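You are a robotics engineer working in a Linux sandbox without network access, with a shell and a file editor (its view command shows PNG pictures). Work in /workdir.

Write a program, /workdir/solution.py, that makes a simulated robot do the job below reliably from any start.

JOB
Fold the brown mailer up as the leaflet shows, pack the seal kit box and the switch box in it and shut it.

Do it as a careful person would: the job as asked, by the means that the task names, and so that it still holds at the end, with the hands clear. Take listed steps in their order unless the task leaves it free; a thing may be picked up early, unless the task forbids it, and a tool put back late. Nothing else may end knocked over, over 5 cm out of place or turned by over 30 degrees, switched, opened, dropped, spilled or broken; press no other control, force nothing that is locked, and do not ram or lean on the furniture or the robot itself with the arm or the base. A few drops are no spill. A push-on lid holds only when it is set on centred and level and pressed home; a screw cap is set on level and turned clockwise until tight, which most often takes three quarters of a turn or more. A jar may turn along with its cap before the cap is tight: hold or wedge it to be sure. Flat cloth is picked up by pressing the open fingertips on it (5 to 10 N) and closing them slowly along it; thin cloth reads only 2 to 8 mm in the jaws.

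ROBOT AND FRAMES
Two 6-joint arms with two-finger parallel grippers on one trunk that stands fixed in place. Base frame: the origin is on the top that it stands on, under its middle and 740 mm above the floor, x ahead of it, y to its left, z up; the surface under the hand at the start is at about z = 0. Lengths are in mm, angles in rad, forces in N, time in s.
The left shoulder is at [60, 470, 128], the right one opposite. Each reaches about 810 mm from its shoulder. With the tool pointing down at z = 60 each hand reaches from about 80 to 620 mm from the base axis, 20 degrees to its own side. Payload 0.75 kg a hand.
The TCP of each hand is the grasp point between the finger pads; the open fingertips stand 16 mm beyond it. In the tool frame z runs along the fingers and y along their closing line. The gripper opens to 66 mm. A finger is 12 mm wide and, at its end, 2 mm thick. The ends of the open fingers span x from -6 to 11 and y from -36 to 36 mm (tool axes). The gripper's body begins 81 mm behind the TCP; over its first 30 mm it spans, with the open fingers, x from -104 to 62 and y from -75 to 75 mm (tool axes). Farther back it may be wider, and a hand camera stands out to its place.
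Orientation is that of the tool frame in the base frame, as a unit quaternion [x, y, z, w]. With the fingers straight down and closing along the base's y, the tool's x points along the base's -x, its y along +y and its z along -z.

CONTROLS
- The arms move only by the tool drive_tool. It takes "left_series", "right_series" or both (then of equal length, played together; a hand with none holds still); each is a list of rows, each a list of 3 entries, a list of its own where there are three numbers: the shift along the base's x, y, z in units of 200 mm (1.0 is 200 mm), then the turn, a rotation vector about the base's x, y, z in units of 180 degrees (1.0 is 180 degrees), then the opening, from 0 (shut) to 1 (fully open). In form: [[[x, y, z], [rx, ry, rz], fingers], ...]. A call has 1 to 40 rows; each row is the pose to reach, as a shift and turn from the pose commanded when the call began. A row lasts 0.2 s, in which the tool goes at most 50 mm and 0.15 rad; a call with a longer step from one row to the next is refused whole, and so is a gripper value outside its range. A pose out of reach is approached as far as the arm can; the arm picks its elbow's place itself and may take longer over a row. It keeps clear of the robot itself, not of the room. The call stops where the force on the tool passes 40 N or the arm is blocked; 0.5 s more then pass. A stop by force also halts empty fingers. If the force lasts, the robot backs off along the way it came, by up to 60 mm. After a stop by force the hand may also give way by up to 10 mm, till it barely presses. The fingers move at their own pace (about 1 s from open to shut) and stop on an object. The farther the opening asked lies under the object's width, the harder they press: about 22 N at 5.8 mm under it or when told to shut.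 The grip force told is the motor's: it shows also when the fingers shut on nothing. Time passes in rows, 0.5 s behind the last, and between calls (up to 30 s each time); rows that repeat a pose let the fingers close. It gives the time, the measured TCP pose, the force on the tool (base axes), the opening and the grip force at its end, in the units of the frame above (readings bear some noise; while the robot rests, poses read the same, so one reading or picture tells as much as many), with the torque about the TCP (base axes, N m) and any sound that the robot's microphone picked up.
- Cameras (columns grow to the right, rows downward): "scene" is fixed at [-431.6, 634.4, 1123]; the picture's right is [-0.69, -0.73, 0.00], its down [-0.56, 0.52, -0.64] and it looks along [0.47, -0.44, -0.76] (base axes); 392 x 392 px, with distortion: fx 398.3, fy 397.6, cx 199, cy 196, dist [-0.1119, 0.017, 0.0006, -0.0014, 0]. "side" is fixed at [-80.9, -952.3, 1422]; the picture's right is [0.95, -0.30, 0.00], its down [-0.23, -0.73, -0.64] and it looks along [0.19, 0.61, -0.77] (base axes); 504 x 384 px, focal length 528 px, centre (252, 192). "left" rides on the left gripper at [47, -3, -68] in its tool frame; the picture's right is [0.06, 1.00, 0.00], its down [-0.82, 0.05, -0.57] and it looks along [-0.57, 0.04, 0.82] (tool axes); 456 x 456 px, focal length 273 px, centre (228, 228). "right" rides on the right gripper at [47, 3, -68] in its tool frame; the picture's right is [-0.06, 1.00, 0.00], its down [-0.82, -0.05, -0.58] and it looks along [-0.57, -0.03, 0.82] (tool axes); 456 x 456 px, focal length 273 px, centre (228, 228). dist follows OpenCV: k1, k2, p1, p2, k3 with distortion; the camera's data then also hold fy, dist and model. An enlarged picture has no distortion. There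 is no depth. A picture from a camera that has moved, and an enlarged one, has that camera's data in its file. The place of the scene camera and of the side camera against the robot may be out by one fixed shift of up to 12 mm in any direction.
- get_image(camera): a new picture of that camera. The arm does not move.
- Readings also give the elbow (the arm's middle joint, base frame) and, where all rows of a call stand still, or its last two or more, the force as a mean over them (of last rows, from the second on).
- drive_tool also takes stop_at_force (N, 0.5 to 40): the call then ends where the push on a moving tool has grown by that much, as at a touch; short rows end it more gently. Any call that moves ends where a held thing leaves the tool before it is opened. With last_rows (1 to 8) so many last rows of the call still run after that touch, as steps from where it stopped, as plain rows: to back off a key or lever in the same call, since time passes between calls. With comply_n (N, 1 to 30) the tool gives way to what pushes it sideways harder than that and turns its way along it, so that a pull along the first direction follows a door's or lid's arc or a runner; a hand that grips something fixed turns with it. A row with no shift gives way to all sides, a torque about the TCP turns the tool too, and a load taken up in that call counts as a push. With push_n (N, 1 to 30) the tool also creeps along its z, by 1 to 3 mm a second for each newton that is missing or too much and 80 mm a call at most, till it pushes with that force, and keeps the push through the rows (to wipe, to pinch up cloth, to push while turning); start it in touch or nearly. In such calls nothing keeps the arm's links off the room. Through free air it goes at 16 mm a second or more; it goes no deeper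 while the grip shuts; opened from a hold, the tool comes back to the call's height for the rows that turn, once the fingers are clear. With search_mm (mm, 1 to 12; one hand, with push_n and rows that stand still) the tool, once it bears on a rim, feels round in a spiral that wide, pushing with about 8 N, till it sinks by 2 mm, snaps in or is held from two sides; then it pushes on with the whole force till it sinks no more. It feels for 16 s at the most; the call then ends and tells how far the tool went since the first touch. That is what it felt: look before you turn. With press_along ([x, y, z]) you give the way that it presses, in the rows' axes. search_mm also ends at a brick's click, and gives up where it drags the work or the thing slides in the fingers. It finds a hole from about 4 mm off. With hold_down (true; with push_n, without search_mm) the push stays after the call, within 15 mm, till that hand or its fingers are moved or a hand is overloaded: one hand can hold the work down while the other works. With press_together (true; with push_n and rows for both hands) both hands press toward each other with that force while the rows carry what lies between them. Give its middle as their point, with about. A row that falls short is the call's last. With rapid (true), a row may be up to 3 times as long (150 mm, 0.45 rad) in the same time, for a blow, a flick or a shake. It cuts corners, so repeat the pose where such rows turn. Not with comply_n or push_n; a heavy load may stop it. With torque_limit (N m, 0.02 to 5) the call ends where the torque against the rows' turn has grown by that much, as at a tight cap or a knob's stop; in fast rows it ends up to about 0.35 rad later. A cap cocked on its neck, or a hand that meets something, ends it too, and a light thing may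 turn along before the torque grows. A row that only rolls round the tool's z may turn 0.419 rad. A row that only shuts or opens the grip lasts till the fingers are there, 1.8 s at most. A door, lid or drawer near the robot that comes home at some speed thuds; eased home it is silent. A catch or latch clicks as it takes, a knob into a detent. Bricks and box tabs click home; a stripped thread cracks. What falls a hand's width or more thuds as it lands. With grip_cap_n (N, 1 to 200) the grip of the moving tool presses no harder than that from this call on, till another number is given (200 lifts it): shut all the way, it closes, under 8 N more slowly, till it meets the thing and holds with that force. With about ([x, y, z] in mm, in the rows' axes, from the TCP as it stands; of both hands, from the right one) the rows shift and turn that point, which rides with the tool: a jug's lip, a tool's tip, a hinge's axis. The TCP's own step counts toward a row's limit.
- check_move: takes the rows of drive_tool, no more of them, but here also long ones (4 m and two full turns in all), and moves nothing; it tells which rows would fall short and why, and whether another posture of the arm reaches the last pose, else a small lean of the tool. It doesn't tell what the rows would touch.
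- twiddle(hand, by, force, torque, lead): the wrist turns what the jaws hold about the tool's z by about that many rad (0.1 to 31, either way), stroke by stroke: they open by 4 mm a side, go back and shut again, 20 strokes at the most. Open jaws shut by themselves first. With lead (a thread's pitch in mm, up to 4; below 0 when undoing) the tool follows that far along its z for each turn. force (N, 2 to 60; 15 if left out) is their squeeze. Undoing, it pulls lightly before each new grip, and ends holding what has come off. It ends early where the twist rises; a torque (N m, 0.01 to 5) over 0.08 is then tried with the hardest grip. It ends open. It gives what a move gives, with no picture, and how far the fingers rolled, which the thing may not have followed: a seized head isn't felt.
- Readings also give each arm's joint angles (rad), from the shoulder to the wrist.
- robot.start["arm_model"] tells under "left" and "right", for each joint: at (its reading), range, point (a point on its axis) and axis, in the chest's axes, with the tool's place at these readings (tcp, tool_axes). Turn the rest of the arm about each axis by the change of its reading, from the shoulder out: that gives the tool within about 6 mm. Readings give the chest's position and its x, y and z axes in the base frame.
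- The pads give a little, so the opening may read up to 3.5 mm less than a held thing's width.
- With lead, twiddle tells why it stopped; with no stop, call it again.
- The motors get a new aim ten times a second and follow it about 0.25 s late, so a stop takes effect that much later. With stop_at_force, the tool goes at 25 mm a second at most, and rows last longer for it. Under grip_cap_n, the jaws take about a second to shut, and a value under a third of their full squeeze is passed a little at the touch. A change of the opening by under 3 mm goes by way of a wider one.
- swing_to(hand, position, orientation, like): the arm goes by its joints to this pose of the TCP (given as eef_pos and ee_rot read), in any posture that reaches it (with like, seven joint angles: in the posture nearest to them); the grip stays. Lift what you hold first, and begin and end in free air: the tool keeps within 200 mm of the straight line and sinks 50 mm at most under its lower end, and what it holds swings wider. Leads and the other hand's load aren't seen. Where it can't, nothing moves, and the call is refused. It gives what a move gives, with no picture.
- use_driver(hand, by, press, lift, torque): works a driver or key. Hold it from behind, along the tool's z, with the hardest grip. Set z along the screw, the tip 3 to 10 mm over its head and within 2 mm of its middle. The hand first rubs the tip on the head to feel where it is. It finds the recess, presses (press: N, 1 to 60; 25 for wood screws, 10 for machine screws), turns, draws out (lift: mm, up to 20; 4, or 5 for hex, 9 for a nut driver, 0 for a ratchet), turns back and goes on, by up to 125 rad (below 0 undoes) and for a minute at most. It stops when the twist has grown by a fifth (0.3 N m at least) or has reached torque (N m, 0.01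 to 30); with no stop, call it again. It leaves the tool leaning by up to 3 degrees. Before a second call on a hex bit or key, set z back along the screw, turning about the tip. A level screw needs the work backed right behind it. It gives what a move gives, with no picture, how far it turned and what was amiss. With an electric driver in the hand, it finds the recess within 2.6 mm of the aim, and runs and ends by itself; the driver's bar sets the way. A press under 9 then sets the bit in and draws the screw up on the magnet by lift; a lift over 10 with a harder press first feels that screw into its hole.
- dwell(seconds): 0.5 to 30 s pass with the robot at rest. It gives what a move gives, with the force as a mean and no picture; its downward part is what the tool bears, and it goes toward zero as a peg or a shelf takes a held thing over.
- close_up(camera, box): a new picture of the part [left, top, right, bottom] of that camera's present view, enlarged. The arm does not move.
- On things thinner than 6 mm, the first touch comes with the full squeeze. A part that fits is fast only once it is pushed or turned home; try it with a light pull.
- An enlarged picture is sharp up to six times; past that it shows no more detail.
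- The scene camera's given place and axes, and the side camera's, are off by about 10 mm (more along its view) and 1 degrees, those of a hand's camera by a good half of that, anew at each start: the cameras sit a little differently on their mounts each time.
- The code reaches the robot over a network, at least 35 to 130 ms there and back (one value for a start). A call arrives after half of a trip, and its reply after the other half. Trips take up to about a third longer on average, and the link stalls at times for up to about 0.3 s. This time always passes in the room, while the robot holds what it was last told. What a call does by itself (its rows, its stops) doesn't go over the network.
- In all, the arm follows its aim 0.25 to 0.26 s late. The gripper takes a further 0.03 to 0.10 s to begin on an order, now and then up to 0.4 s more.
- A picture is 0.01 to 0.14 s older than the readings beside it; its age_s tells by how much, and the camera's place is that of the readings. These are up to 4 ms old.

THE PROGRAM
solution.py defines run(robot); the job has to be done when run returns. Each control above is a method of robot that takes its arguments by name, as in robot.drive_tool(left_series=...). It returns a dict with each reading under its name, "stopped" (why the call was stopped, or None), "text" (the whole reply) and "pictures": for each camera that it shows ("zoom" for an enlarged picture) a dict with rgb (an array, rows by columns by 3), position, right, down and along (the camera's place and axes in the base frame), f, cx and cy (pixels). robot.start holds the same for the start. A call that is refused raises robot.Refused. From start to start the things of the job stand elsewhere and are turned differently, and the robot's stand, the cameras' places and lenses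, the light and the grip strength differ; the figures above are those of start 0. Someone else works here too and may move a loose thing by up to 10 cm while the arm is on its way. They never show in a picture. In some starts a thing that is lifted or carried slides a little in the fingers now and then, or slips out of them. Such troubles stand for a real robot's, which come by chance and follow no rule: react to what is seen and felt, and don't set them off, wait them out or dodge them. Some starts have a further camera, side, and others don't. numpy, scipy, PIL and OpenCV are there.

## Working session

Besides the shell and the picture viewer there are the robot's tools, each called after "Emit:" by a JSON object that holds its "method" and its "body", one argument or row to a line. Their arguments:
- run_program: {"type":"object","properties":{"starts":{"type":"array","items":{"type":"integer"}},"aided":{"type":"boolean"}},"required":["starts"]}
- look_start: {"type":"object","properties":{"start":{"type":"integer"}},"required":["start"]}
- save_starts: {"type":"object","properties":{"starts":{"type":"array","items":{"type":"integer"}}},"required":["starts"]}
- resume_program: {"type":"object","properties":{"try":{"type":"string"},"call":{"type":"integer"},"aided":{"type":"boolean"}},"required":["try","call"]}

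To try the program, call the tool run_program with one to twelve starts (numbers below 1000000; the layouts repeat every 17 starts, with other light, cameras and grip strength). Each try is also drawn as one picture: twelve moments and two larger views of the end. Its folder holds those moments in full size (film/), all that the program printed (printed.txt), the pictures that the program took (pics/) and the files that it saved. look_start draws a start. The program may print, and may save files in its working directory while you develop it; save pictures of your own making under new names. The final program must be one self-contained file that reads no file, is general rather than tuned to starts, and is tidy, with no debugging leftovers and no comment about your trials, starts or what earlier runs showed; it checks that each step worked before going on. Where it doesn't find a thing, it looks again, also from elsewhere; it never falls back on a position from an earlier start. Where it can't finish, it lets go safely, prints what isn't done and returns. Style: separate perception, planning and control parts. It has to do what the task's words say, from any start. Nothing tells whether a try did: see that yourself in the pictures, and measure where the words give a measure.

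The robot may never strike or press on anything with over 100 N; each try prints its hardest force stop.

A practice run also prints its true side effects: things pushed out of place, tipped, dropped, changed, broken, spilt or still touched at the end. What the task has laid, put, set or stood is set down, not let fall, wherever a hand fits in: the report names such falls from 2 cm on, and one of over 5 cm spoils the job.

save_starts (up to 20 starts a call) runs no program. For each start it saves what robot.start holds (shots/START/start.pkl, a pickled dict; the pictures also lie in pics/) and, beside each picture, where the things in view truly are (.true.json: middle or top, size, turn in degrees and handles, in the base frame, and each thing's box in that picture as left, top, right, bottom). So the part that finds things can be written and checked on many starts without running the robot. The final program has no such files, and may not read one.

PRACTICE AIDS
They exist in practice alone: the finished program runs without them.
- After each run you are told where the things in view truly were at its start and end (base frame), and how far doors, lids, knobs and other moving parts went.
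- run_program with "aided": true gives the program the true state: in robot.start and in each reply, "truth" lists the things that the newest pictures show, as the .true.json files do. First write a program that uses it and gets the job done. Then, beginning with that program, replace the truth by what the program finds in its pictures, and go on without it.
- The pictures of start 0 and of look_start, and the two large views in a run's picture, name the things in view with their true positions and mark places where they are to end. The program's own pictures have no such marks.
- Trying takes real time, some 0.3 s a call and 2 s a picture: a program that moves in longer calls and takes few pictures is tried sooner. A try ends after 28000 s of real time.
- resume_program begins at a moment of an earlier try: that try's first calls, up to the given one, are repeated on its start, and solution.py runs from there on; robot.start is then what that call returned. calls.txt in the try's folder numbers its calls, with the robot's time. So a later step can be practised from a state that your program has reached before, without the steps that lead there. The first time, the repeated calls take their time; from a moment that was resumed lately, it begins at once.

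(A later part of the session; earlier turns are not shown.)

```bash
cd /workdir && cat src/80_job.py
```

```text
# =============================================================== the job

TRIES = 4
CARRY = 95.0
Step = namedtuple('Step', 'name done action creases')


class Job:
    def __init__(self, robot):
        self.rig = Rig(robot)
        self.planner = self.rig.planner
        self.eyes = Eyes(self.rig)
        self.mailer = None
        self.guesses = []
        self.cramped = False

    def expect(self, angles, place=None):
        """What the next look may show, the latest guess first."""
        guess = (self.guesses or [self.mailer])[0].bent(angles)
        self.guesses.insert(0, guess.placed(*place) if place else guess)

    def look(self, doubtful=()):
        """See how the mailer is now; boxes that lie in it have moved with it."""
        before, table = self.mailer, self.planner.table
        self.mailer = self.eyes.mailer(self.guesses + [before], doubtful)
        self.guesses = []
        for box in list(table.boxes.values()):
            if box.floor > 0 and is_packed(box, before):
                x, y, _ = self.mailer.at(*before.local((box.x, box.y, 0)))
                table.note(box._replace(x=x, y=y, yaw=box.yaw + self.mailer.yaw - before.yaw))

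    def attempt(self, step):
        """Do a step and look at the outcome."""
        self.cramped = False
        try:
            step.action()
        except Mishap as mishap:
            print(f'{step.name}: {mishap}')
            self.cramped = isinstance(mishap, Cramped)
            self.withdraw()
        self.look(step.creases)

    def work(self):
        """Always do the first step that is not done, so that one which came undone is done again."""
        tries = Counter()
        while True:
            step = next((step for step in self.steps() if not step.done), None)
            if step is None:
                return
            tries[step.name] += 1
            if tries[step.name] > TRIES:
                raise Unfinished(f'{step.name} keeps failing')
            self.attempt(step)

    def remaining(self):
        if self.mailer is None or len(self.planner.table.boxes) < len(BOX_SIZES):
            return 'the whole job'
        return ', '.join(step.name for step in self.steps() if not step.done)

    def withdraw(self):
        """Let go of whatever the hands touch, and draw them back."""
        for hand, arm in self.rig.arms.items():
            self.rig.press(hand, 0)
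            if self.rig.here(hand).P[2] < 260:
                for move in (lambda: self.let_go(hand, min(FULL_GAP, self.rig.gap(hand) + 16)),
                             lambda: self.lift_off(hand, 60)):
                    try:
                        move()
                    except Mishap as mishap:
                        print(f'drawing back: {mishap}')

    def get_ready(self):
        for attempt in range(TRIES):
            try:
                self.mailer, views = self.eyes.calibrate(attempt)
                for name in BOX_SIZES:
                    self.find_box(name, spot_box(name, views, Table.CELLS, 0.0))
                self.look()
                return
            except Mishap as mishap:
                print(f'getting ready: {mishap}')
        raise Unfinished('the mailer and the boxes were not all found')

    def find_box(self, name, guess):
        """Look closely where a box is thought to be; if it is not there, look over the whole table."""
        for attempt in range(TRIES):
            box = guess and self.eyes.box(guess, self.mailer)
            if box:
                self.planner.table.note(box)
                return box
            guess = spot_box(name, self.eyes.survey(-0.25 * attempt), Table.CELLS, 0.0)
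        raise Mishap(f'the {name} is not to be seen')

    def slide(self, plan, ways, newtons):
        """Press the fingertips on something, and draw it along."""
        rig, hand = self.rig, plan.hand
        rig.grip(hand, ways[0].gap)
        self.approach(plan, shifted(ways[0], 50 * UP))
        rig.follow(hand, [shifted(ways[0], height * UP) for height in (14, 5, 0)])
        rig.press(hand, newtons)
        rig.follow(hand, ways[:1])
        rig.drag(hand, ways[1:], newtons)
        self.lift_off(hand, 60)

    def slide_box(self, box):
        goal = reachable_place(self.planner.table.without(box.name), box)
        heading = np.degrees(np.arctan2(*shoulder_offset(box)[::-1]))

        def path(hand, turn, lean):
            return [sliding_way((at.x, at.y, box_corners(at)[:, 2].max()), heading + turn, lean, 24, self.mailer)
                    for at in (box, goal)]

        plan = self.choose(product(SIGN, (0, 180), range(-45, 46, 15)), path, ('things',))
        self.slide(plan, path(*plan.option), 7)
        self.planner.table.note(goal)

    def slide_mailer(self, place):
        states = self.mailer.sliding_to(place)

        def path(hand, u, v, turn, every=3):
            return [sliding_way(state.at(u, v * SIGN[hand], CARD), state.yaw + turn, 0, FULL_GAP, state)
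                    for state in states[:-1:every] + states[-1:]]

        spots = ((60, 0), (60, 55), (120, 0), (0, 40)) if self.mailer['back'] < 8 else ((-15, 0), (-15, 30))
        plan = self.choose([(hand, *spot, turn) for hand, spot, turn in product(SIGN, spots, range(0, 360, 45))], path)
        self.expect({}, place)
        self.slide(plan, path(*plan.option, 1), 14)

    def turn_blank(self, pivot):
        """One hand pins the blank to the table, and the other draws it round that point."""
        blank = self.mailer
        states = blank.swivelling(pivot, -np.clip(blank.yaw, -76, 76))

        def is_handy(hand, spot, _):
            track = np.array([state.at(*spot, 0) for state in states])
            return self.planner.table.carries(track) and (SIGN[hand] * (track - blank.at(*pivot, 0))[:, 1]).min() > 60

        def path(hand, spot, turn, every=3):
            return [sliding_way(state.at(*spot, CARD), state.yaw + turn, 0, 0, state)
                    for state in states[:-1:every] + states[-1:]]

        spots = [(u, s * v) for u, v in ((205, 55), (205, 110), (275, 45), (30, 205), (-30, 205), (-95, 120)) for s in (1, -1)]
        options = [option for option in product(SIGN, spots, range(0, 360, 90)) if is_handy(*option)]
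        hand = self.choose(options, path).hand
        self.hold_down(OTHER[hand], *pivot, 8)
        plan = self.choose([option for option in options if option[0] == hand], path, (), True)
        self.expect({}, (states[-1].x, states[-1].y, states[-1].yaw))
        self.slide(plan, path(*plan.option, 1), 14)
        self.lift_off(OTHER[hand])

    def carry_mailer(self):
        """Take the mailer back to the work place by its standing front wall."""
        states = self.mailer.sliding_to(WORK_PLACE)

        def path(hand, v, slant, facing, every=3):
            grasp = Grasp('front', (-WALL_U - 46, v), 180 - slant * SIGN[hand], facing)
            ways = [pinch_way(state, grasp) for state in states[:-1:every] + states[-1:]]
            return [backed(ways[0], 70)] + ways

        plan = self.choose(product(SIGN, (-30, 30), (0, 15, 30), (1, -1)), path, ['front'])
        ways = path(*plan.option, 1)[1:]
        self.take_hold(plan, ways[0], 24)
        self.expect({}, WORK_PLACE)
        self.rig.follow(plan.hand, ways, step=10, turn=4)
        self.let_go(plan.hand)

    def within_reach(self, box):
        """Slide a box to where it can be picked up, if need be; gives the box as it then lies."""
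        def path(hand, turn):
            return [box_way(box, turn, height, FULL_GAP, self.mailer) for height in (6, CARRY)]

        for _ in range(2):
            if not is_inside(box, self.mailer) and self.planner.choose(product(SIGN, (0, 180)), path, ('things',)).margin < -3:
                self.slide_box(box)
                box = self.find_box(box.name, self.planner.table.boxes[box.name])
        return box

    def box_in_view(self, hand, guess):
        return fit_box(guess, self.eyes.hand_view(hand), self.mailer)

    def move_box(self, box, stops_of):
        """Pick a box up and set it down; stops_of(turn) gives the places that it passes over, its goal last.

        Gives the box as it is then seen. After a mishap on the way it is put back, not dropped.
        """
        rig, box = self.rig, self.within_reach(box)
        width = BOX_SIZES[box.name][1]

        def path(hand, turn, stops):
            heights = [(box, 6), (box, CARRY)] + [(stop, CARRY) for stop in stops] + [(stops[-1], 6)]
            return [box_way(at, turn, height, width + 12, self.mailer) for at, height in heights]

        options = [(hand, *course) for hand in SIGN for course in carrying_courses(box, stops_of)]
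        plan = self.choose(options, path, ('things',), True)
        hand, turn, stops = plan.option
        rig.open(hand)
        rig.travel(hand, box_way(box, turn, CARRY, FULL_GAP), plan.flipped, self.mailer)
        seen = self.box_in_view(hand, box)
        if seen is None or np.hypot(seen.x - box.x, seen.y - box.y) > 12:
            raise Mishap(f'the {box.name} has moved')
        box = seen._replace(yaw=box.yaw + wrapped(seen.yaw - box.yaw, 180))
        opening = width + (9 if is_inside(box, self.mailer) else 15)
        rig.follow(hand, [box_way(box, turn, height, opening) for height in (70, 40, 14, 5)])
        rig.grip(hand, 0, 18)
        try:
            self.carry_box(hand, turn, box, stops)
        except Mishap:
            if self.holds(hand, box):
                here, above = rig.here(hand), box_way(box, turn, CARRY, 0)
                rig.follow(hand, [shifted(here, (above.P - here.P) * UP), above, box_way(box, turn, 5, 0)])
            raise
        rig.grip(hand, width + 9)
        self.planner.table.note(stops[-1])
        rig.follow(hand, [shifted(rig.here(hand), 115 * UP)], step=30)
        rig.open(hand)
        return self.box_in_view(hand, stops[-1])

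    def holds(self, hand, box):
        return abs(self.rig.gap(hand) - BOX_SIZES[box.name][1]) < 6

    def carry_box(self, hand, turn, box, stops):
        """Carry a gripped box over the stops and lower it at the last, allowing for how it has slid in the fingers."""
        rig, goal = self.rig, stops[-1]
        rig.follow(hand, [box_way(at, turn, CARRY, 0) for at in (box, *stops)], step=25)
        if not self.holds(hand, box):
            raise Mishap(f'the {box.name} is not in the fingers')
        held = self.box_in_view(hand, goal._replace(floor=goal.floor + CARRY - 5)) or goal
        along = rig.here(hand).R[:, 0]
        slid = np.clip((held.x - goal.x, held.y - goal.y, 0) @ along, -8, 18) * along
        rig.follow(hand, [shifted(box_way(goal, turn, height, 0), -slid) for height in (CARRY, 70, 25, 10, 5)])

    def pack(self, name):
        """Lay a box in the mailer, lengthwise from front to back, beside the other one."""
        table, mailer = self.planner.table, self.mailer
        box = self.find_box(name, table.boxes[name])
        across = {other.name: mailer.local((other.x, other.y, 0))[1]
                  for other in table.boxes.values() if other is box or is_packed(other, mailer)}
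        own = np.sign(across.pop(name))
        side = -np.sign(*across.values()) if across else own
        places = [(-8, 230 * own), (4, 30 * side)][int(is_inside(box, mailer)):]
        seen = self.move_box(box, lambda turn: [Box(name, *mailer.at(u, v, 0)[:2], mailer.yaw - turn, CARD) for u, v in places])
        if seen is None:
            raise Mishap(f'the {name} is not where it was set down')
        table.note(seen)

    def clear_away(self, name, zone):
        """Move a box out of the room that the mailer needs."""
        table = self.planner.table
        box = self.find_box(name, table.boxes[name])
        if clearance(box, zone) <= 45:
            goal = parking_place(table.without(name), box, zone)
            self.move_box(box, lambda turn: [goal._replace(yaw=180 - turn)])
            self.find_box(name, goal)

    @staticmethod
    def fit(plan):
        if plan is None or plan.margin < -15:
            raise Cramped('no hand has room for this')
        return plan

    def choose(self, options, path_of, touched=(), beside_other=False):
        return self.fit(self.planner.choose(options, path_of, touched, beside_other))

    def approach(self, plan, w):
        """Go to where a hand starts its work, and make sure that the mailer has not been moved meanwhile."""
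        self.rig.travel(plan.hand, w, plan.flipped, self.mailer)
        if self.eyes.has_moved(self.mailer):
            raise Mishap('the mailer has moved')

    def take_hold(self, plan, w, opening, thickness=CARD):
        """Bring the open fingers over a panel along their own length, and pinch it."""
        rig, hand = self.rig, plan.hand
        w = w._replace(gap=opening)
        self.approach(plan, backed(w, 70))
        rig.follow(hand, [backed(w, 60), backed(w, 45), backed(w, 30), w], step=15)
        rig.grip(hand, 0)
        if not thickness / 3 < rig.gap(hand) < thickness + 3:
            raise Mishap('the card is not between the fingers')

    def let_go(self, hand, opening=20.0):
        self.rig.grip(hand, opening)
        self.rig.follow(hand, [backed(self.rig.here(hand), 70)])

    def lift_ear(self, ear):
        """Bend a flat ear up between the fingertips of one hand, so that a finger fits under it."""
        rig, s = self.rig, PANELS[ear].outward[1]

        def path(hand, facing):
            return [span_way(self.mailer, ear, facing, *key) for key in ((0, 4, 90), (-3, 0, 3), (22, 0, 4), (43, 0, 4))]

        plan = self.choose(product(SIGN, (1, -1)), path, (ear,))
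        hand, facing = plan.option
        self.approach(plan, span_way(self.mailer, ear, facing, -6, 6, 70))
        rig.follow(hand, [span_way(self.mailer, ear, facing, -6, 6, 30)])
        outer = rig.feel(hand, span_way(self.mailer, ear, facing, -6, 6, SPAN * sin(6)), fingertip(SPAN, -s * facing))
        inner = rig.feel(hand, span_way(self.mailer, ear, facing, 2, 2, CARD), fingertip(SPAN, s * facing))
        level = np.degrees((outer - inner - CARD + 0.6) / SPAN)

        def at(tilt, outward, height, gap=SPAN):
            return span_way(self.mailer, ear, facing, level + tilt, outward, inner + height, gap)

        for tilt, nudge, hover in ((28, -3, 3.8), (45, -7, 6.0)):
            rig.follow(hand, [at(-0.7, nudge + 11, z) for z in (14, 8, hover)])
            rig.follow(hand, [at(-0.7, nudge, hover)], step=2)
            rig.press(hand, 20)
            rig.follow(hand, [at(0, nudge, 3)])
            rig.follow(hand, [at(0, nudge, 3, SPAN - 7)], grip_cap_n=5)
            rig.follow(hand, [at(a, nudge, 3 + 1.5 * sin(a), SPAN - 7 - 0.2 * a) for (a,) in tween([[0], [tilt]], 3)[1:]])
            rig.press(hand, 0)
            rig.follow(hand, [at(tilt, nudge, 8, FULL_GAP)])
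            rig.follow(hand, [at(tilt, nudge + 2, 30, FULL_GAP)])
        rig.follow(hand, [at(0, 2, 80, FULL_GAP)])
        self.expect({ear: 22})

    def raise_wall(self, end):
        """Raise the front or back wall by one of its ears, and bend it on till it stands by itself."""
< truncated lines 319-369 >
...SIGN[hand])], path)
        ways = path(*plan.option)
        self.rig.grip(hand, 0)
        self.approach(plan, ways[0])
        self.rig.follow(hand, ways)
        self.rig.press(hand, newtons)
        self.rig.follow(hand, ways[-1:])

    def lift_off(self, hand, height=130.0, back=0.0):
        self.rig.press(hand, 0)
        self.rig.follow(hand, [shifted(backed(self.rig.here(hand), back), height * UP)], step=30)

    def hold_front(self, hand):
        """Pinch the front wall from above, on the hand's own side; gives the waypoint."""
        s = SIGN[hand]

        def path(hand, slant, facing):
            w = pinch_way(self.mailer, Grasp('front', (-WALL_U - 46, 35 * s), 180 - s * slant, facing))
            return [backed(w, 70), w]

        plan = self.choose(product([hand], (15, 25, 35), (1, -1)), path, ['front'])
        w = path(*plan.option)[1]
        self.take_hold(plan, w, 24)
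        return w

    def lift_flap(self, side):
        """One hand tips the mailer back, so that the other gets under a flat side flap and bends it up."""
        rig, holder, outward = self.rig, OTHER[side], self.mailer.axes[:, 1] * SIGN[side]
        ways, edge = [roll_way(self.mailer, side, -1, 0, -34, *key) for key in tween(FLAP_UP, 5)], flap_edge(self.mailer, side, -34)
        plan = self.choose([(side,)], lambda hand: ways, [f'{side} inner'])
        under = way((*edge[:2], 4.5), ways[0].R, 0)
        rig.grip(side, 0)
        rig.travel(side, shifted(under, 30 * outward + 50 * UP), plan.flipped, self.mailer)
        rig.follow(side, [shifted(under, 22 * outward + 8 * UP), shifted(under, 14 * outward)])
        hold = self.hold_front(holder)
        rig.follow(holder, [turned_about(hold, self.mailer.at(WALL_U, 0, 0), self.mailer.axes[:, 1], 10)], step=5)
        rig.follow(side, [shifted(under, -5 * outward), shifted(under, 14 * UP - 6 * outward)], step=6)
        rig.follow(holder, [hold], step=5)
        rig.press(holder, 12)
        rig.follow(holder, [hold])
        self.expect({f'{side} outer': 26})
        rig.follow(side, ways[2:], step=10)
        rig.wait(5)
        rig.follow(side, [shifted(ways[-1], 70 * outward)])
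        rig.press(holder, 0)
        self.let_go(holder)

    def brace(self, hand):
        """Bear down on both ears of one side and draw them together: that sets both end walls upright."""
        rig, ears = self.rig, [f'{hand} {end} ear' for end in END]
        narrowed = np.clip(FULL_GAP - (177 - self.mailer['back'] - self.mailer['front']), 35, 52)

        def path(hand, slope):
            lowering = [brace_way(self.mailer, hand, slope, FULL_GAP, lift) for lift in (60, 8, 0)]
            return lowering + [brace_way(braced(self.mailer, hand), hand, slope, narrowed)]

        plan = self.choose(product([hand], (4, 7, 10)), path, ears)
        *lowering, first, last = path(*plan.option)
        rig.open(hand)
        self.approach(plan, lowering[0])
        rig.follow(hand, lowering + [first], step=12)
        rig.press(hand, 19)
        rig.follow(hand, [first])
        for share in (0.25, 0.5, 0.75, 1):
            rig.follow(hand, [shifted(first, share * (last.P - first.P))._replace(gap=first.gap + share * (last.gap - first.gap))],
                       grip_cap_n=200, loose=True)

    def hold_side(self, hand):
        """Pinch the finished side wall from above and bear down on it."""
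        def path(hand, facing, lean):
            w = clamp_way(self.mailer, hand, facing, lean, -26, 90, 26, 10)
            return [backed(w, 70), w]

        plan = self.choose(product([hand], (1, -1), (-12, -8, 8, 12)), path, [f'{hand} {part}' for part in SIDE_PARTS])
        w = path(*plan.option)[1]
        self.take_hold(plan, w, 30, 10)
        self.rig.press(hand, 14)
        self.rig.follow(hand, [w._replace(gap=0)])

    def roll_wall(self, side):
        """Raise a side wall over the ears, roll its inner half down, and press the tabs into their slots."""
        rig, holder = self.rig, OTHER[side]
        is_second = is_rolled(self.mailer, holder)
        mailer = self.mailer if is_second else braced(self.mailer, holder)
        outward = mailer.axes[:, 1] * SIGN[side]
        half_rolled = sum(mailer[f'{side} {part}'] for part in ('outer', 'top', 'inner')) > 105

        def along(way_of, grip, keys, step=5):
            return [way_of(mailer, side, *grip, *key) for key in tween(keys, step)]

        def path(hand, *grip):
            rising = (propping_way, grip, PROPPING) if half_rolled else (roll_way, grip, ROLL_UP + ROLL_OVER[1:])
            rocked = clamp_way(side_wall_state(mailer, side, 90, 180), side, *grip, 93, 45, 9)
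            return along(*rising, 70) + along(roll_down_way, grip, ROLL_DOWN, 70) + [rocked]

        plan = self.choose(product([side], [1], range(-16, -5, 2), (-30, -26)), path, [f'{side} {part}' for part in SIDE_PARTS])
        grip = plan.option[1:]
        propping, closing = along(propping_way, grip, PROPPING), along(roll_down_way, grip, ROLL_DOWN)
        beside = shifted(propping[0], 25 * outward + 5 * UP)
        if half_rolled:
            rig.open(side)
            self.approach(plan, shifted(beside, 25 * outward + 45 * UP))
            ways = [beside] + propping
        else:
            edge = flap_edge(mailer, side, grip[2])
            ways = along(roll_way, grip, ROLL_UP)
            ways = [w for w in ways[:-1] if flap_edge(w.mailer, side, 0)[2] > edge[2] - 8] + along(roll_way, grip, ROLL_OVER)
            self.reach_under(plan, way((*edge[:2], max(edge[2] - 14, 5)), ways[0].R, 0), outward)
        (self.hold_side if is_second else self.brace)(holder)
        self.expect({f'{side} outer': 48, f'{side} top': 50, f'{side} inner': 45})
        rig.heard = ''
        rig.follow(side, ways, step=10, loose=True)
        rig.follow(side, closing, loose=True)
        if self.seat_tabs(side, lambda elevation, gap: clamp_way(mailer, side, *grip, elevation, 45, gap)):
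            self.expect({'back': 89, 'front': 89, **{f'{side} {part}': 90 for part in SIDE_PARTS}})
            self.level_top(side, outward)
        else:
            print(f'the tabs of the {side} wall did not click')
            rig.follow(side, closing[::-1] + propping[::-1] + [beside, shifted(beside, 25 * outward + 45 * UP)], loose=True)
        rig.press(holder, 0)
        if is_second:
            self.let_go(holder, 30)
        else:
            self.lift_off(holder, 60)

    def reach_under(self, plan, under, outward):
        """Closed fingers come in from the side, under the edge of a flap."""
        self.rig.grip(plan.hand, 0)
        self.approach(plan, shifted(under, 30 * outward + 50 * UP))
        self.rig.follow(plan.hand, [shifted(under, out * outward + up * UP) for out, up in ((18, 3), (6, 0), (-7, 0))], step=8)

    def seat_tabs(self, side, clamp):
        """Rock the squeezing fingers so that the tabs ride over the floor; whether they click into their slots."""
        rig = self.rig
        rig.grip(side, 0)
        for elevation in (85, 82, 88, 93) * TRIES:
            if rig.heard.count('click') < 2 and rig.gap(side) > 2 * CARD and (elevation < 90 or rig.gap(side) < 9.8):
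                rig.follow(side, [clamp(elevation, rig.gap(side))._replace(gap=0)], hold=1, loose=True)
        rig.follow(side, [clamp(88, rig.gap(side))._replace(gap=24)], hold=1, loose=True)
        return 'click' in rig.heard

    def level_top(self, side, outward):
        """From astride a rolled wall, press its top down with closed fingers."""
        rig = self.rig
        w = rig.here(side)
        top = way((*(w.P - 2.0 * outward)[:2], WALL_TOP + CARD / 2), w.R, 0)
        rig.follow(side, [shifted(top, 12 * UP)._replace(gap=24)], loose=True)
        rig.grip(side, 0)
        rig.follow(side, [shifted(top, 3 * UP)])
        rig.press(side, 16)
        rig.follow(side, [top], hold=1)
        self.lift_off(side, 40)

    def steady(self, hand):
        """From the side, closed fingers bear on the top of a side wall, out of the way of wings and lid."""
        s = SIGN[hand]

        def path(hand, slope, facing):
            R = self.mailer.axes @ aim((0, s * cos(slope), sin(slope)), facing * UP)
            return [way(self.mailer.at(-32, 92 * s, WALL_TOP + 6 + lift), R, 0, self.mailer) for lift in (60, 14, 5, 0)]

        plan = self.choose(product([hand], (32, 38), (1, -1)), path, [f'{hand} {part}' for part in SIDE_PARTS])
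        ways = path(*plan.option)
        self.rig.grip(hand, 0)
        self.approach(plan, ways[0])
        self.rig.follow(hand, ways)
        self.rig.press(hand, 14)
        self.rig.follow(hand, ways[-1:])

    def bend(self, side, grasps, creases, keys, rest):
        """Pinch a flap of the lid, lead it through the key angles, let the crease set, and bring it to rest."""
        keys = [[self.mailer[crease] for crease in creases]] + keys

        def path(hand, grasp):
            ways = fold_ways(self.mailer, grasp, creases, keys, 14)
            return [backed(ways[0], 60)] + ways

        self.steady(OTHER[side])
        plan = self.choose(product([side], grasps), path, [grasps[0].panel], True)
        grasp = plan.option[1]
        ways = fold_ways(self.mailer, grasp, creases, keys)
        self.take_hold(plan, ways[0], 30)
        self.expect(dict(zip(creases, rest)))
        self.rig.follow(side, ways)
        self.rig.wait(18)
        self.rig.follow(side, fold_ways(self.mailer, grasp, creases, [keys[-1], rest]))
        self.let_go(side)
        self.lift_off(OTHER[side], 45, 50)

    def fold_wing(self, side):
        grasps = [wing_grasp(side, 80, 44, slant, facing) for slant, facing in product((45, 52, 60), (1, -1))]
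        lid = self.mailer['lid']
        self.bend(side, grasps, ('lid', f'{side} wing', 'tuck'), [(max(lid, 12), 90, 0), (max(lid, 22), 155, -12)], (lid + 3, 96, 0))

    def fold_tuck(self):
        side, lid = 'left' if self.mailer.y > 0 else 'right', self.mailer['lid']
        grasps = [tuck_grasp(side, slant, facing) for slant, facing in product((25, 35, 45, 60), (1, -1))]
        self.bend(side, grasps, ('lid', 'tuck'), [(min(lid + 8, 30), 100)], (min(lid, 35), 60))

    def shut_lid(self):
        """Bring the lid down by its tuck, squeeze the tuck in behind the front wall, and press the lid home."""
        rig, mailer = self.rig, self.mailer
        now = mailer['lid'] + mailer['back'] - 90
        keys = [key for key in tween(TUCKING, 4) if key[0] >= min(now, 50) - 4]

        def path(hand, *grip, every=3):
            ways = [tucking_way(mailer, hand, *grip, *key) for key in keys[::every]]
            return [backed(ways[0], 50)._replace(mailer=mailer)] + ways + [shutting_way(mailer, hand, *grip, *key) for key in SHUTTING]

        plan = self.choose(product(SIGN, (1, -1), (14, 20, 26)), path, ('tuck', 'lid'))
        hand = plan.hand
        self.steady(OTHER[hand])
        above, *ways = path(*plan.option, every=1)[:-len(SHUTTING)]
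        rig.grip(hand, above.gap)
        rig.travel(hand, above, plan.flipped, mailer)
        self.expect({'lid': 45, 'tuck': 65})
        for stretch in range(0, len(ways), 4):
            rig.follow(hand, ways[stretch:stretch + 4], step=8, loose=True)
        rig.follow(hand, [shutting_way(mailer, *plan.option, *SHUTTING[0], gap) for (gap,) in tween([[ways[-1].gap], [FULL_GAP]], 5)], loose=True)
        self.expect({'back': 90, 'lid': 88, 'tuck': 90, 'left wing': 92, 'right wing': 92})
        ways = [shutting_way(mailer, *plan.option, *key) for key in tween(SHUTTING, 3)]
        rig.follow(hand, ways, step=6)
        rig.press(hand, 10)
        rig.follow(hand, ways[-1:])
        rig.wait(30)
        self.lift_off(OTHER[hand], 45, 50)
        self.lift_off(hand, 80)

    def placing_steps(self):
        """The steps that bring the flat blank, and the boxes round it, to where the folding can begin."""
        blank, boxes = self.mailer, self.planner.table.boxes
        table = self.planner.table.without(*boxes)
        if abs(wrapped(blank.yaw)) > 42:
            pivot = turning_pivot(table, blank)
            course = blank.swivelling(pivot, -blank.yaw)
            moving = Step('turning the blank round', False, partial(self.turn_blank, pivot), [])
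        else:
            place = starting_place(Planner(self.rig.arms, table), blank)
            course = blank.sliding_to(place)
            moving = Step('sliding the blank into reach', is_at(blank, place, 1, 1), partial(self.slide_mailer, place), [])
        zone = folding_zone(course)
        for name in sorted(boxes, key=lambda name: abs(np.linalg.norm(shoulder_offset(boxes[name])) - 380)):
            yield Step(f'clearing the {name} away', clearance(boxes[name], zone) > 45, partial(self.clear_away, name, zone), [])
        yield moving

    def steps(self):
        """The steps in their order, each with whether it is done as things now stand."""
        mailer, boxes = self.mailer, self.planner.table.boxes
        if mailer['back'] < 8:
            yield from self.placing_steps()
        shut = mailer['lid'] + mailer['back'] > 174
        in_place = is_at(mailer, WORK_PLACE, *((10, 3) if self.cramped else (36, 12))) or mailer['lid'] > 30
        for end in END:
            yield Step(f'raising the {end} wall', mailer[end] > 64, partial(self.raise_wall, end),
                       [end] + [f'{side} {end} ear' for side in SIGN])
            move = self.carry_mailer if mailer['front'] > 64 else partial(self.slide_mailer, WORK_PLACE)
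            yield Step('bringing the mailer back', in_place, move, [])
        for end, side in product(END, SIGN):
            ear = f'{side} {end} ear'
            yield Step(f'folding the {ear} in', mailer[ear] > 62 or is_rolled(mailer, side),
                       partial(self.fold_ear, side, end), [ear])
        for side in SIGN:
            yield Step(f'lifting the {side} flap', flap_edge(mailer, side, 0)[2] > 30 or mailer[f'{side} outer'] > 40,
                       partial(self.lift_flap, side), [f'{side} outer'])
        for side in SIGN:
            yield Step(f'rolling the {side} wall', is_rolled(mailer, side), partial(self.roll_wall, side),
                       [f'{side} outer', f'{side} inner'])
        for name in BOX_SIZES:
            yield Step(f'packing the {name}', is_packed(boxes[name], mailer), partial(self.pack, name), [])
        for side in SIGN:
            wing = f'{side} wing'
            yield Step(f'folding the {wing} in', shut or mailer[wing] > 82, partial(self.fold_wing, side), ['lid', wing])
        yield Step('folding the tuck in', mailer['tuck'] > 45, self.fold_tuck, ['lid', 'tuck'])
        yield Step('shutting the lid', shut, self.shut_lid, ['lid', 'tuck'])


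def run(robot):
    job = Job(robot)
    try:
        job.get_ready()
        job.work()
    except (Mishap, Unfinished) as trouble:
        job.withdraw()
        print(f'Given up: {trouble}. Not done: {job.remaining()}.')
```

```bash
cd /workdir && cat src/65_eyes.py; ls runs/056_start105; tail -120 runs/056_start105/calls.txt | cut -c1-150 | head -5; ls runs/056_start105/pics | grep png | tail -40
```

```text
CAMERA_IN_TOOL = np.array([47.0, 0.0, -68.0])
ARM_ERROR_SPREAD = np.array([0.03, 0.01, 0.01, 0.05, 0.05, 0.05] + [0.01] * 3 + [6] * 3 + [0.005] * 3 + [6, 6, 2])


def camera_of(picture):
    axes = np.column_stack([picture['right'], picture['down'], picture['along']])
    return np.array(picture['position'], float), Rotation.from_matrix(axes).as_matrix()


def view_way(target, distance, elevation, bearing, roll=0.0):
    """The hand's camera looks at a target past the open fingers."""
    body = np.array([cos(elevation) * cos(bearing), cos(elevation) * sin(bearing), sin(elevation)])
    R = aim(body, -UP) @ yawed(roll) @ rot_y(np.radians(24))
    return way(np.asarray(target) + distance * body, R, FULL_GAP, None, CAMERA_IN_TOOL)


class Eyes:
    """Takes the pictures, and knows where each camera truly is."""

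    def __init__(self, rig):
        self.rig, self.planner = rig, rig.planner
        pictures = rig.robot.start['pictures']
        self.whole = {name: pictures[name] for name in ('scene', 'side') if name in pictures}
        self.fixed = {name: camera_of(picture) for name, picture in self.whole.items()}
        self.mounts = {}
        for hand in SIGN:
            (P, R), (position, axes) = linkage(hand, rig.joints(hand))[:2], camera_of(pictures[hand])
            self.mounts[hand] = (R.T @ (position - P), R.T @ axes)

    def hand_camera(self, hand, q, errors):
        (P, R), (offset, axes) = self.rig.arms[hand].pose(q, errors), self.mounts[hand]
        return P + R @ (offset + errors[9:12]), R @ rotation(errors[6:9]) @ axes

    def hand_view(self, hand):
        self.rig.call('dwell', seconds=0.6)
        picture = self.rig.robot.get_image(camera=hand)['pictures'][hand]
        return View(picture, *self.hand_camera(hand, self.rig.joints(hand), self.rig.arms[hand].errors))

    def fixed_view(self, name, points=None):
        """An enlarged picture of some points, or of all that the camera sees."""
        whole = self.whole[name]
        size = np.array(whole['rgb'].shape[1::-1])
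        low, high = np.zeros(2), size
        if points is not None:
            pixels = View(whole, *self.fixed[name]).project(points)
            low, high = np.clip(pixels.min(0) - 20, 0, size - 60), np.clip(pixels.max(0) + 20, 60, size)
        reply = self.rig.robot.close_up(camera=name, box=[int(edge) for edge in (*low, *high)])
        return View(reply['pictures']['zoom'], *self.fixed[name])

    def watch(self, hand, ways, mailer):
        """A picture from the first of the waypoints that the hand has room for."""
        other = self.planner.other_arm(hand)
        rooms = [min(25, *self.planner.margins(hand, [w._replace(mailer=mailer)], False, (), other).values())
                 for w in ways]
        if max(rooms) < 5:
            raise Mishap(f'the {hand} hand has no room to look')
        self.rig.travel(hand, ways[int(np.argmax(rooms))], False, mailer)
        self.rig.open(hand)
        return self.hand_view(hand)

    def survey(self, turn):
        """Pictures of the whole table, with both hands high above it."""
        views = []
        for bearing in (1.1 + turn, 0.1 + turn):
            for hand in SIGN:
                self.rig.open(hand)
                self.rig.rise(hand, bearing)
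            views += [self.hand_view(hand) for hand in SIGN]
            views += [self.fixed_view(name) for name in self.fixed]
        return views

    def calibration_postures(self, hand, blank, count):
        """Postures, as unlike as can be, from which the hand's camera sees much of the blank's outline."""
        arm, other = self.rig.arms[hand], self.planner.other_arm(hand)
        outline = placed_points(panel_frames(blank), EDGE_PANEL, EDGE_POINT)
        outline = outline[np.isinf(first_hits(panel_frames(blank), blank.at(0, 0, 900), outline + 4 * EDGE_OUT @ blank.axes.T)[1])]
        random, postures = np.random.default_rng(0), []
        for _ in range(2500):
            u, v, *pose = random.uniform((-40, -120, 230, 45, 0, -180), (230, 120, 400, 88, 360, 180))
            w = view_way(blank.at(u, v, 0), *pose)
            q = arm.joints(w.P, w.R, False)
            if q is None or abs(q[3]) > 1.7 or not 0.6 < q[2] < 2.4 or w.P[0] < 70:
                continue
            position, axes = self.hand_camera(hand, q, arm.errors)
            x, y, z = ((outline - position) @ axes).T
            shown = np.count_nonzero((np.abs(x) < 0.8 * z) & (y > -0.8 * z) & (y < 0.7 * z - 1.3 * np.minimum(np.abs(x), 0.6 * z)))
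            if shown > 210 and min(self.planner.margins(hand, [w], False, (), other).values()) > 35:
                postures.append(q)
        if len(postures) < count:
            raise Mishap(f'the {hand} hand cannot look at the blank')
        chosen, left = [arm.q], np.array(postures)
        for _ in range(count):
            spacing = np.min([np.linalg.norm((left - q) * (2, 2, 2, 1, 1, 0.6), axis=1) for q in chosen], axis=0)
            chosen.append(left[spacing.argmax()])
        tour = [chosen.pop(0)]
        while chosen:
            tour.append(chosen.pop(int(np.argmin([np.abs(q - tour[-1]).max() for q in chosen]))))
        return tour[1:]

    def solve_arms(self, shots, blank):
        """Set the arms' errors from the cameras' places relative to the blank; gives the blank's true place."""
        def errors(x, hand):
            return x[3:21] if hand == 'left' else x[21:]

        def misses(x):
            moved = Mailer(*x[:3])
            turn, out = blank.axes @ moved.axes.T, []
            for hand, q, view, whitening in shots:
                position, axes = self.hand_camera(hand, q, errors(x, hand))
                position = blank.at(0, 0, 0) + turn @ (position - moved.at(0, 0, 0))
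                out.append(whitening @ np.r_[rotvec(view.axes @ (turn @ axes).T), view.position - position])
            return np.concatenate(out)

        mean = x = np.r_[blank.x, blank.y, blank.yaw, np.zeros(36)]
        for scale in (300, 60, 15, 6, 3):
            x, _ = settle(misses, np.full(6 * len(shots), scale ** 2), x, mean,
                          np.r_[50, 50, 10, ARM_ERROR_SPREAD, ARM_ERROR_SPREAD], scale)
        if np.median(np.abs(misses(x))) > 2.5:
            raise Mishap('the pictures of the blank do not agree')
        for hand, arm in self.rig.arms.items():
            arm.errors = errors(x, hand)
        return Mailer(*x[:3])

    def calibrate(self, attempt):
        """Find the flat blank, and use it as a target to find the errors of arms and cameras."""
        views = self.survey(-0.25 * attempt)
        blank = locate(Mailer(200, 0, 0), views, 450, 180, 8.0)
        self.planner.table = Table(views, blank)
        shots, views = [], []
        for hand in SIGN:
            for q in self.calibration_postures(hand, blank, 14):
                try:
                    self.rig.travel_to(hand, q, None)
                except Mishap:
                    continue
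                view = self.hand_view(hand)
                views.append((hand, self.rig.joints(hand), view))
                information = view.align(blank, 20)
                if information is not None:
                    noise = np.linalg.inv(information) + np.diag([0.001 ** 2] * 3 + [0.3 ** 2] * 3)
                    shots.append((*views[-1], np.linalg.cholesky(np.linalg.inv(noise)).T))
            if sum(shot[0] == hand for shot in shots) < 8:
                raise Mishap(f'the {hand} camera did not see the blank well')
            self.rig.rise(hand, 0.1)
        blank = self.solve_arms(shots, blank)
        for name in list(self.fixed):
            view = self.fixed_view(name, face_points(blank))
            if view.align(blank, 12) is None or np.linalg.norm(view.position - self.fixed[name][0]) > 50:
                del self.fixed[name]
            else:
                self.fixed[name] = (view.position, view.axes)
        for hand, q, view in views:
            view.position, view.axes = self.hand_camera(hand, q, self.rig.arms[hand].errors)
        views = [view for _, _, view in views] + self.survey(0.0)
        self.planner.table = Table(views, blank)
        return blank, views

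    def mailer(self, guesses, doubtful=()):
        """The mailer as it is now; where the pictures are unclear, they are taken again from elsewhere."""
        guess, views = guesses[0], []
        points = face_points(guess)
        target = (*(points[:, :2].min(0) + points[:, :2].max(0)) / 2, 30.0)
        for bearings in ((100, 115, 85, 130, 70, 150), (135, 150, 70, 115, 100, 85), None):
            try:
                for hand, s in SIGN.items() if bearings else ():
                    ways = [view_way(target, distance, elevation, s * bearing)
                            for distance, elevation in ((430, 56), (450, 47), (400, 66)) for bearing in bearings]
                    views.append(self.watch(hand, ways, guess))
                views += [self.fixed_view(name, points) for name in self.fixed] if bearings else self.survey(0.0)
            except Mishap as mishap:
                print(f'looking at the mailer: {mishap}')
                continue
            state = fitted(guesses, views, doubtful)
            if share_found(state, views) > 0.55:
                return state
        raise Mishap('the mailer is not where or how it should be')

    def has_moved(self, mailer):
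        """Whether the fixed cameras show the mailer elsewhere than it was last seen."""
        views = [self.fixed_view(name, face_points(mailer)) for name in self.fixed]
        return bool(views) and is_elsewhere(mailer, views)

    def box(self, guess, mailer):
        """A close look from above at a box that was seen or left at about this place; None if it is not there."""
        hand = 'left' if guess.y > 0 else 'right'
        side = np.degrees(np.arctan2(*(shoulder(hand)[:2] - (guess.x, guess.y))[::-1]))
        ways = [view_way((guess.x, guess.y, guess.floor), 300, elevation, side + turn)
                for elevation in (72, 60, 48) for turn in (0, -30, 30, -60, 60, -110, 110, -150, 150)]
        view = self.watch(hand, ways, mailer)
        offsets = np.arange(-150, 150, 4.0)
        spot = spot_box(guess.name, [view], sheet(guess.x + offsets, guess.y + offsets, 0.0), guess.floor)
        return spot and fit_box(spot, view, mailer)
calls.txt
film
film.png
pics
printed.txt
solution.py
571 928.6 s drive_tool
572 929.6 s drive_tool
573 930.7 s drive_tool
574 931.7 s drive_tool
575 932.9 s drive_tool
504_zoom.png
505_zoom.png
509_zoom.png
510_zoom.png
543_left.png
551_right.png
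552_zoom.png
553_zoom.png
558_zoom.png
559_zoom.png
562_zoom.png
563_zoom.png
594_left.png
602_right.png
603_zoom.png
604_zoom.png
608_zoom.png
609_zoom.png
611_zoom.png
612_zoom.png
644_left.png
649_right.png
650_zoom.png
651_zoom.png
656_zoom.png
657_zoom.png
659_zoom.png
660_zoom.png
692_left.png
697_right.png
698_zoom.png
699_zoom.png
703_zoom.png
704_zoom.png
706_zoom.png
707_zoom.png
739_left.png
744_right.png
745_zoom.png
746_zoom.png
```

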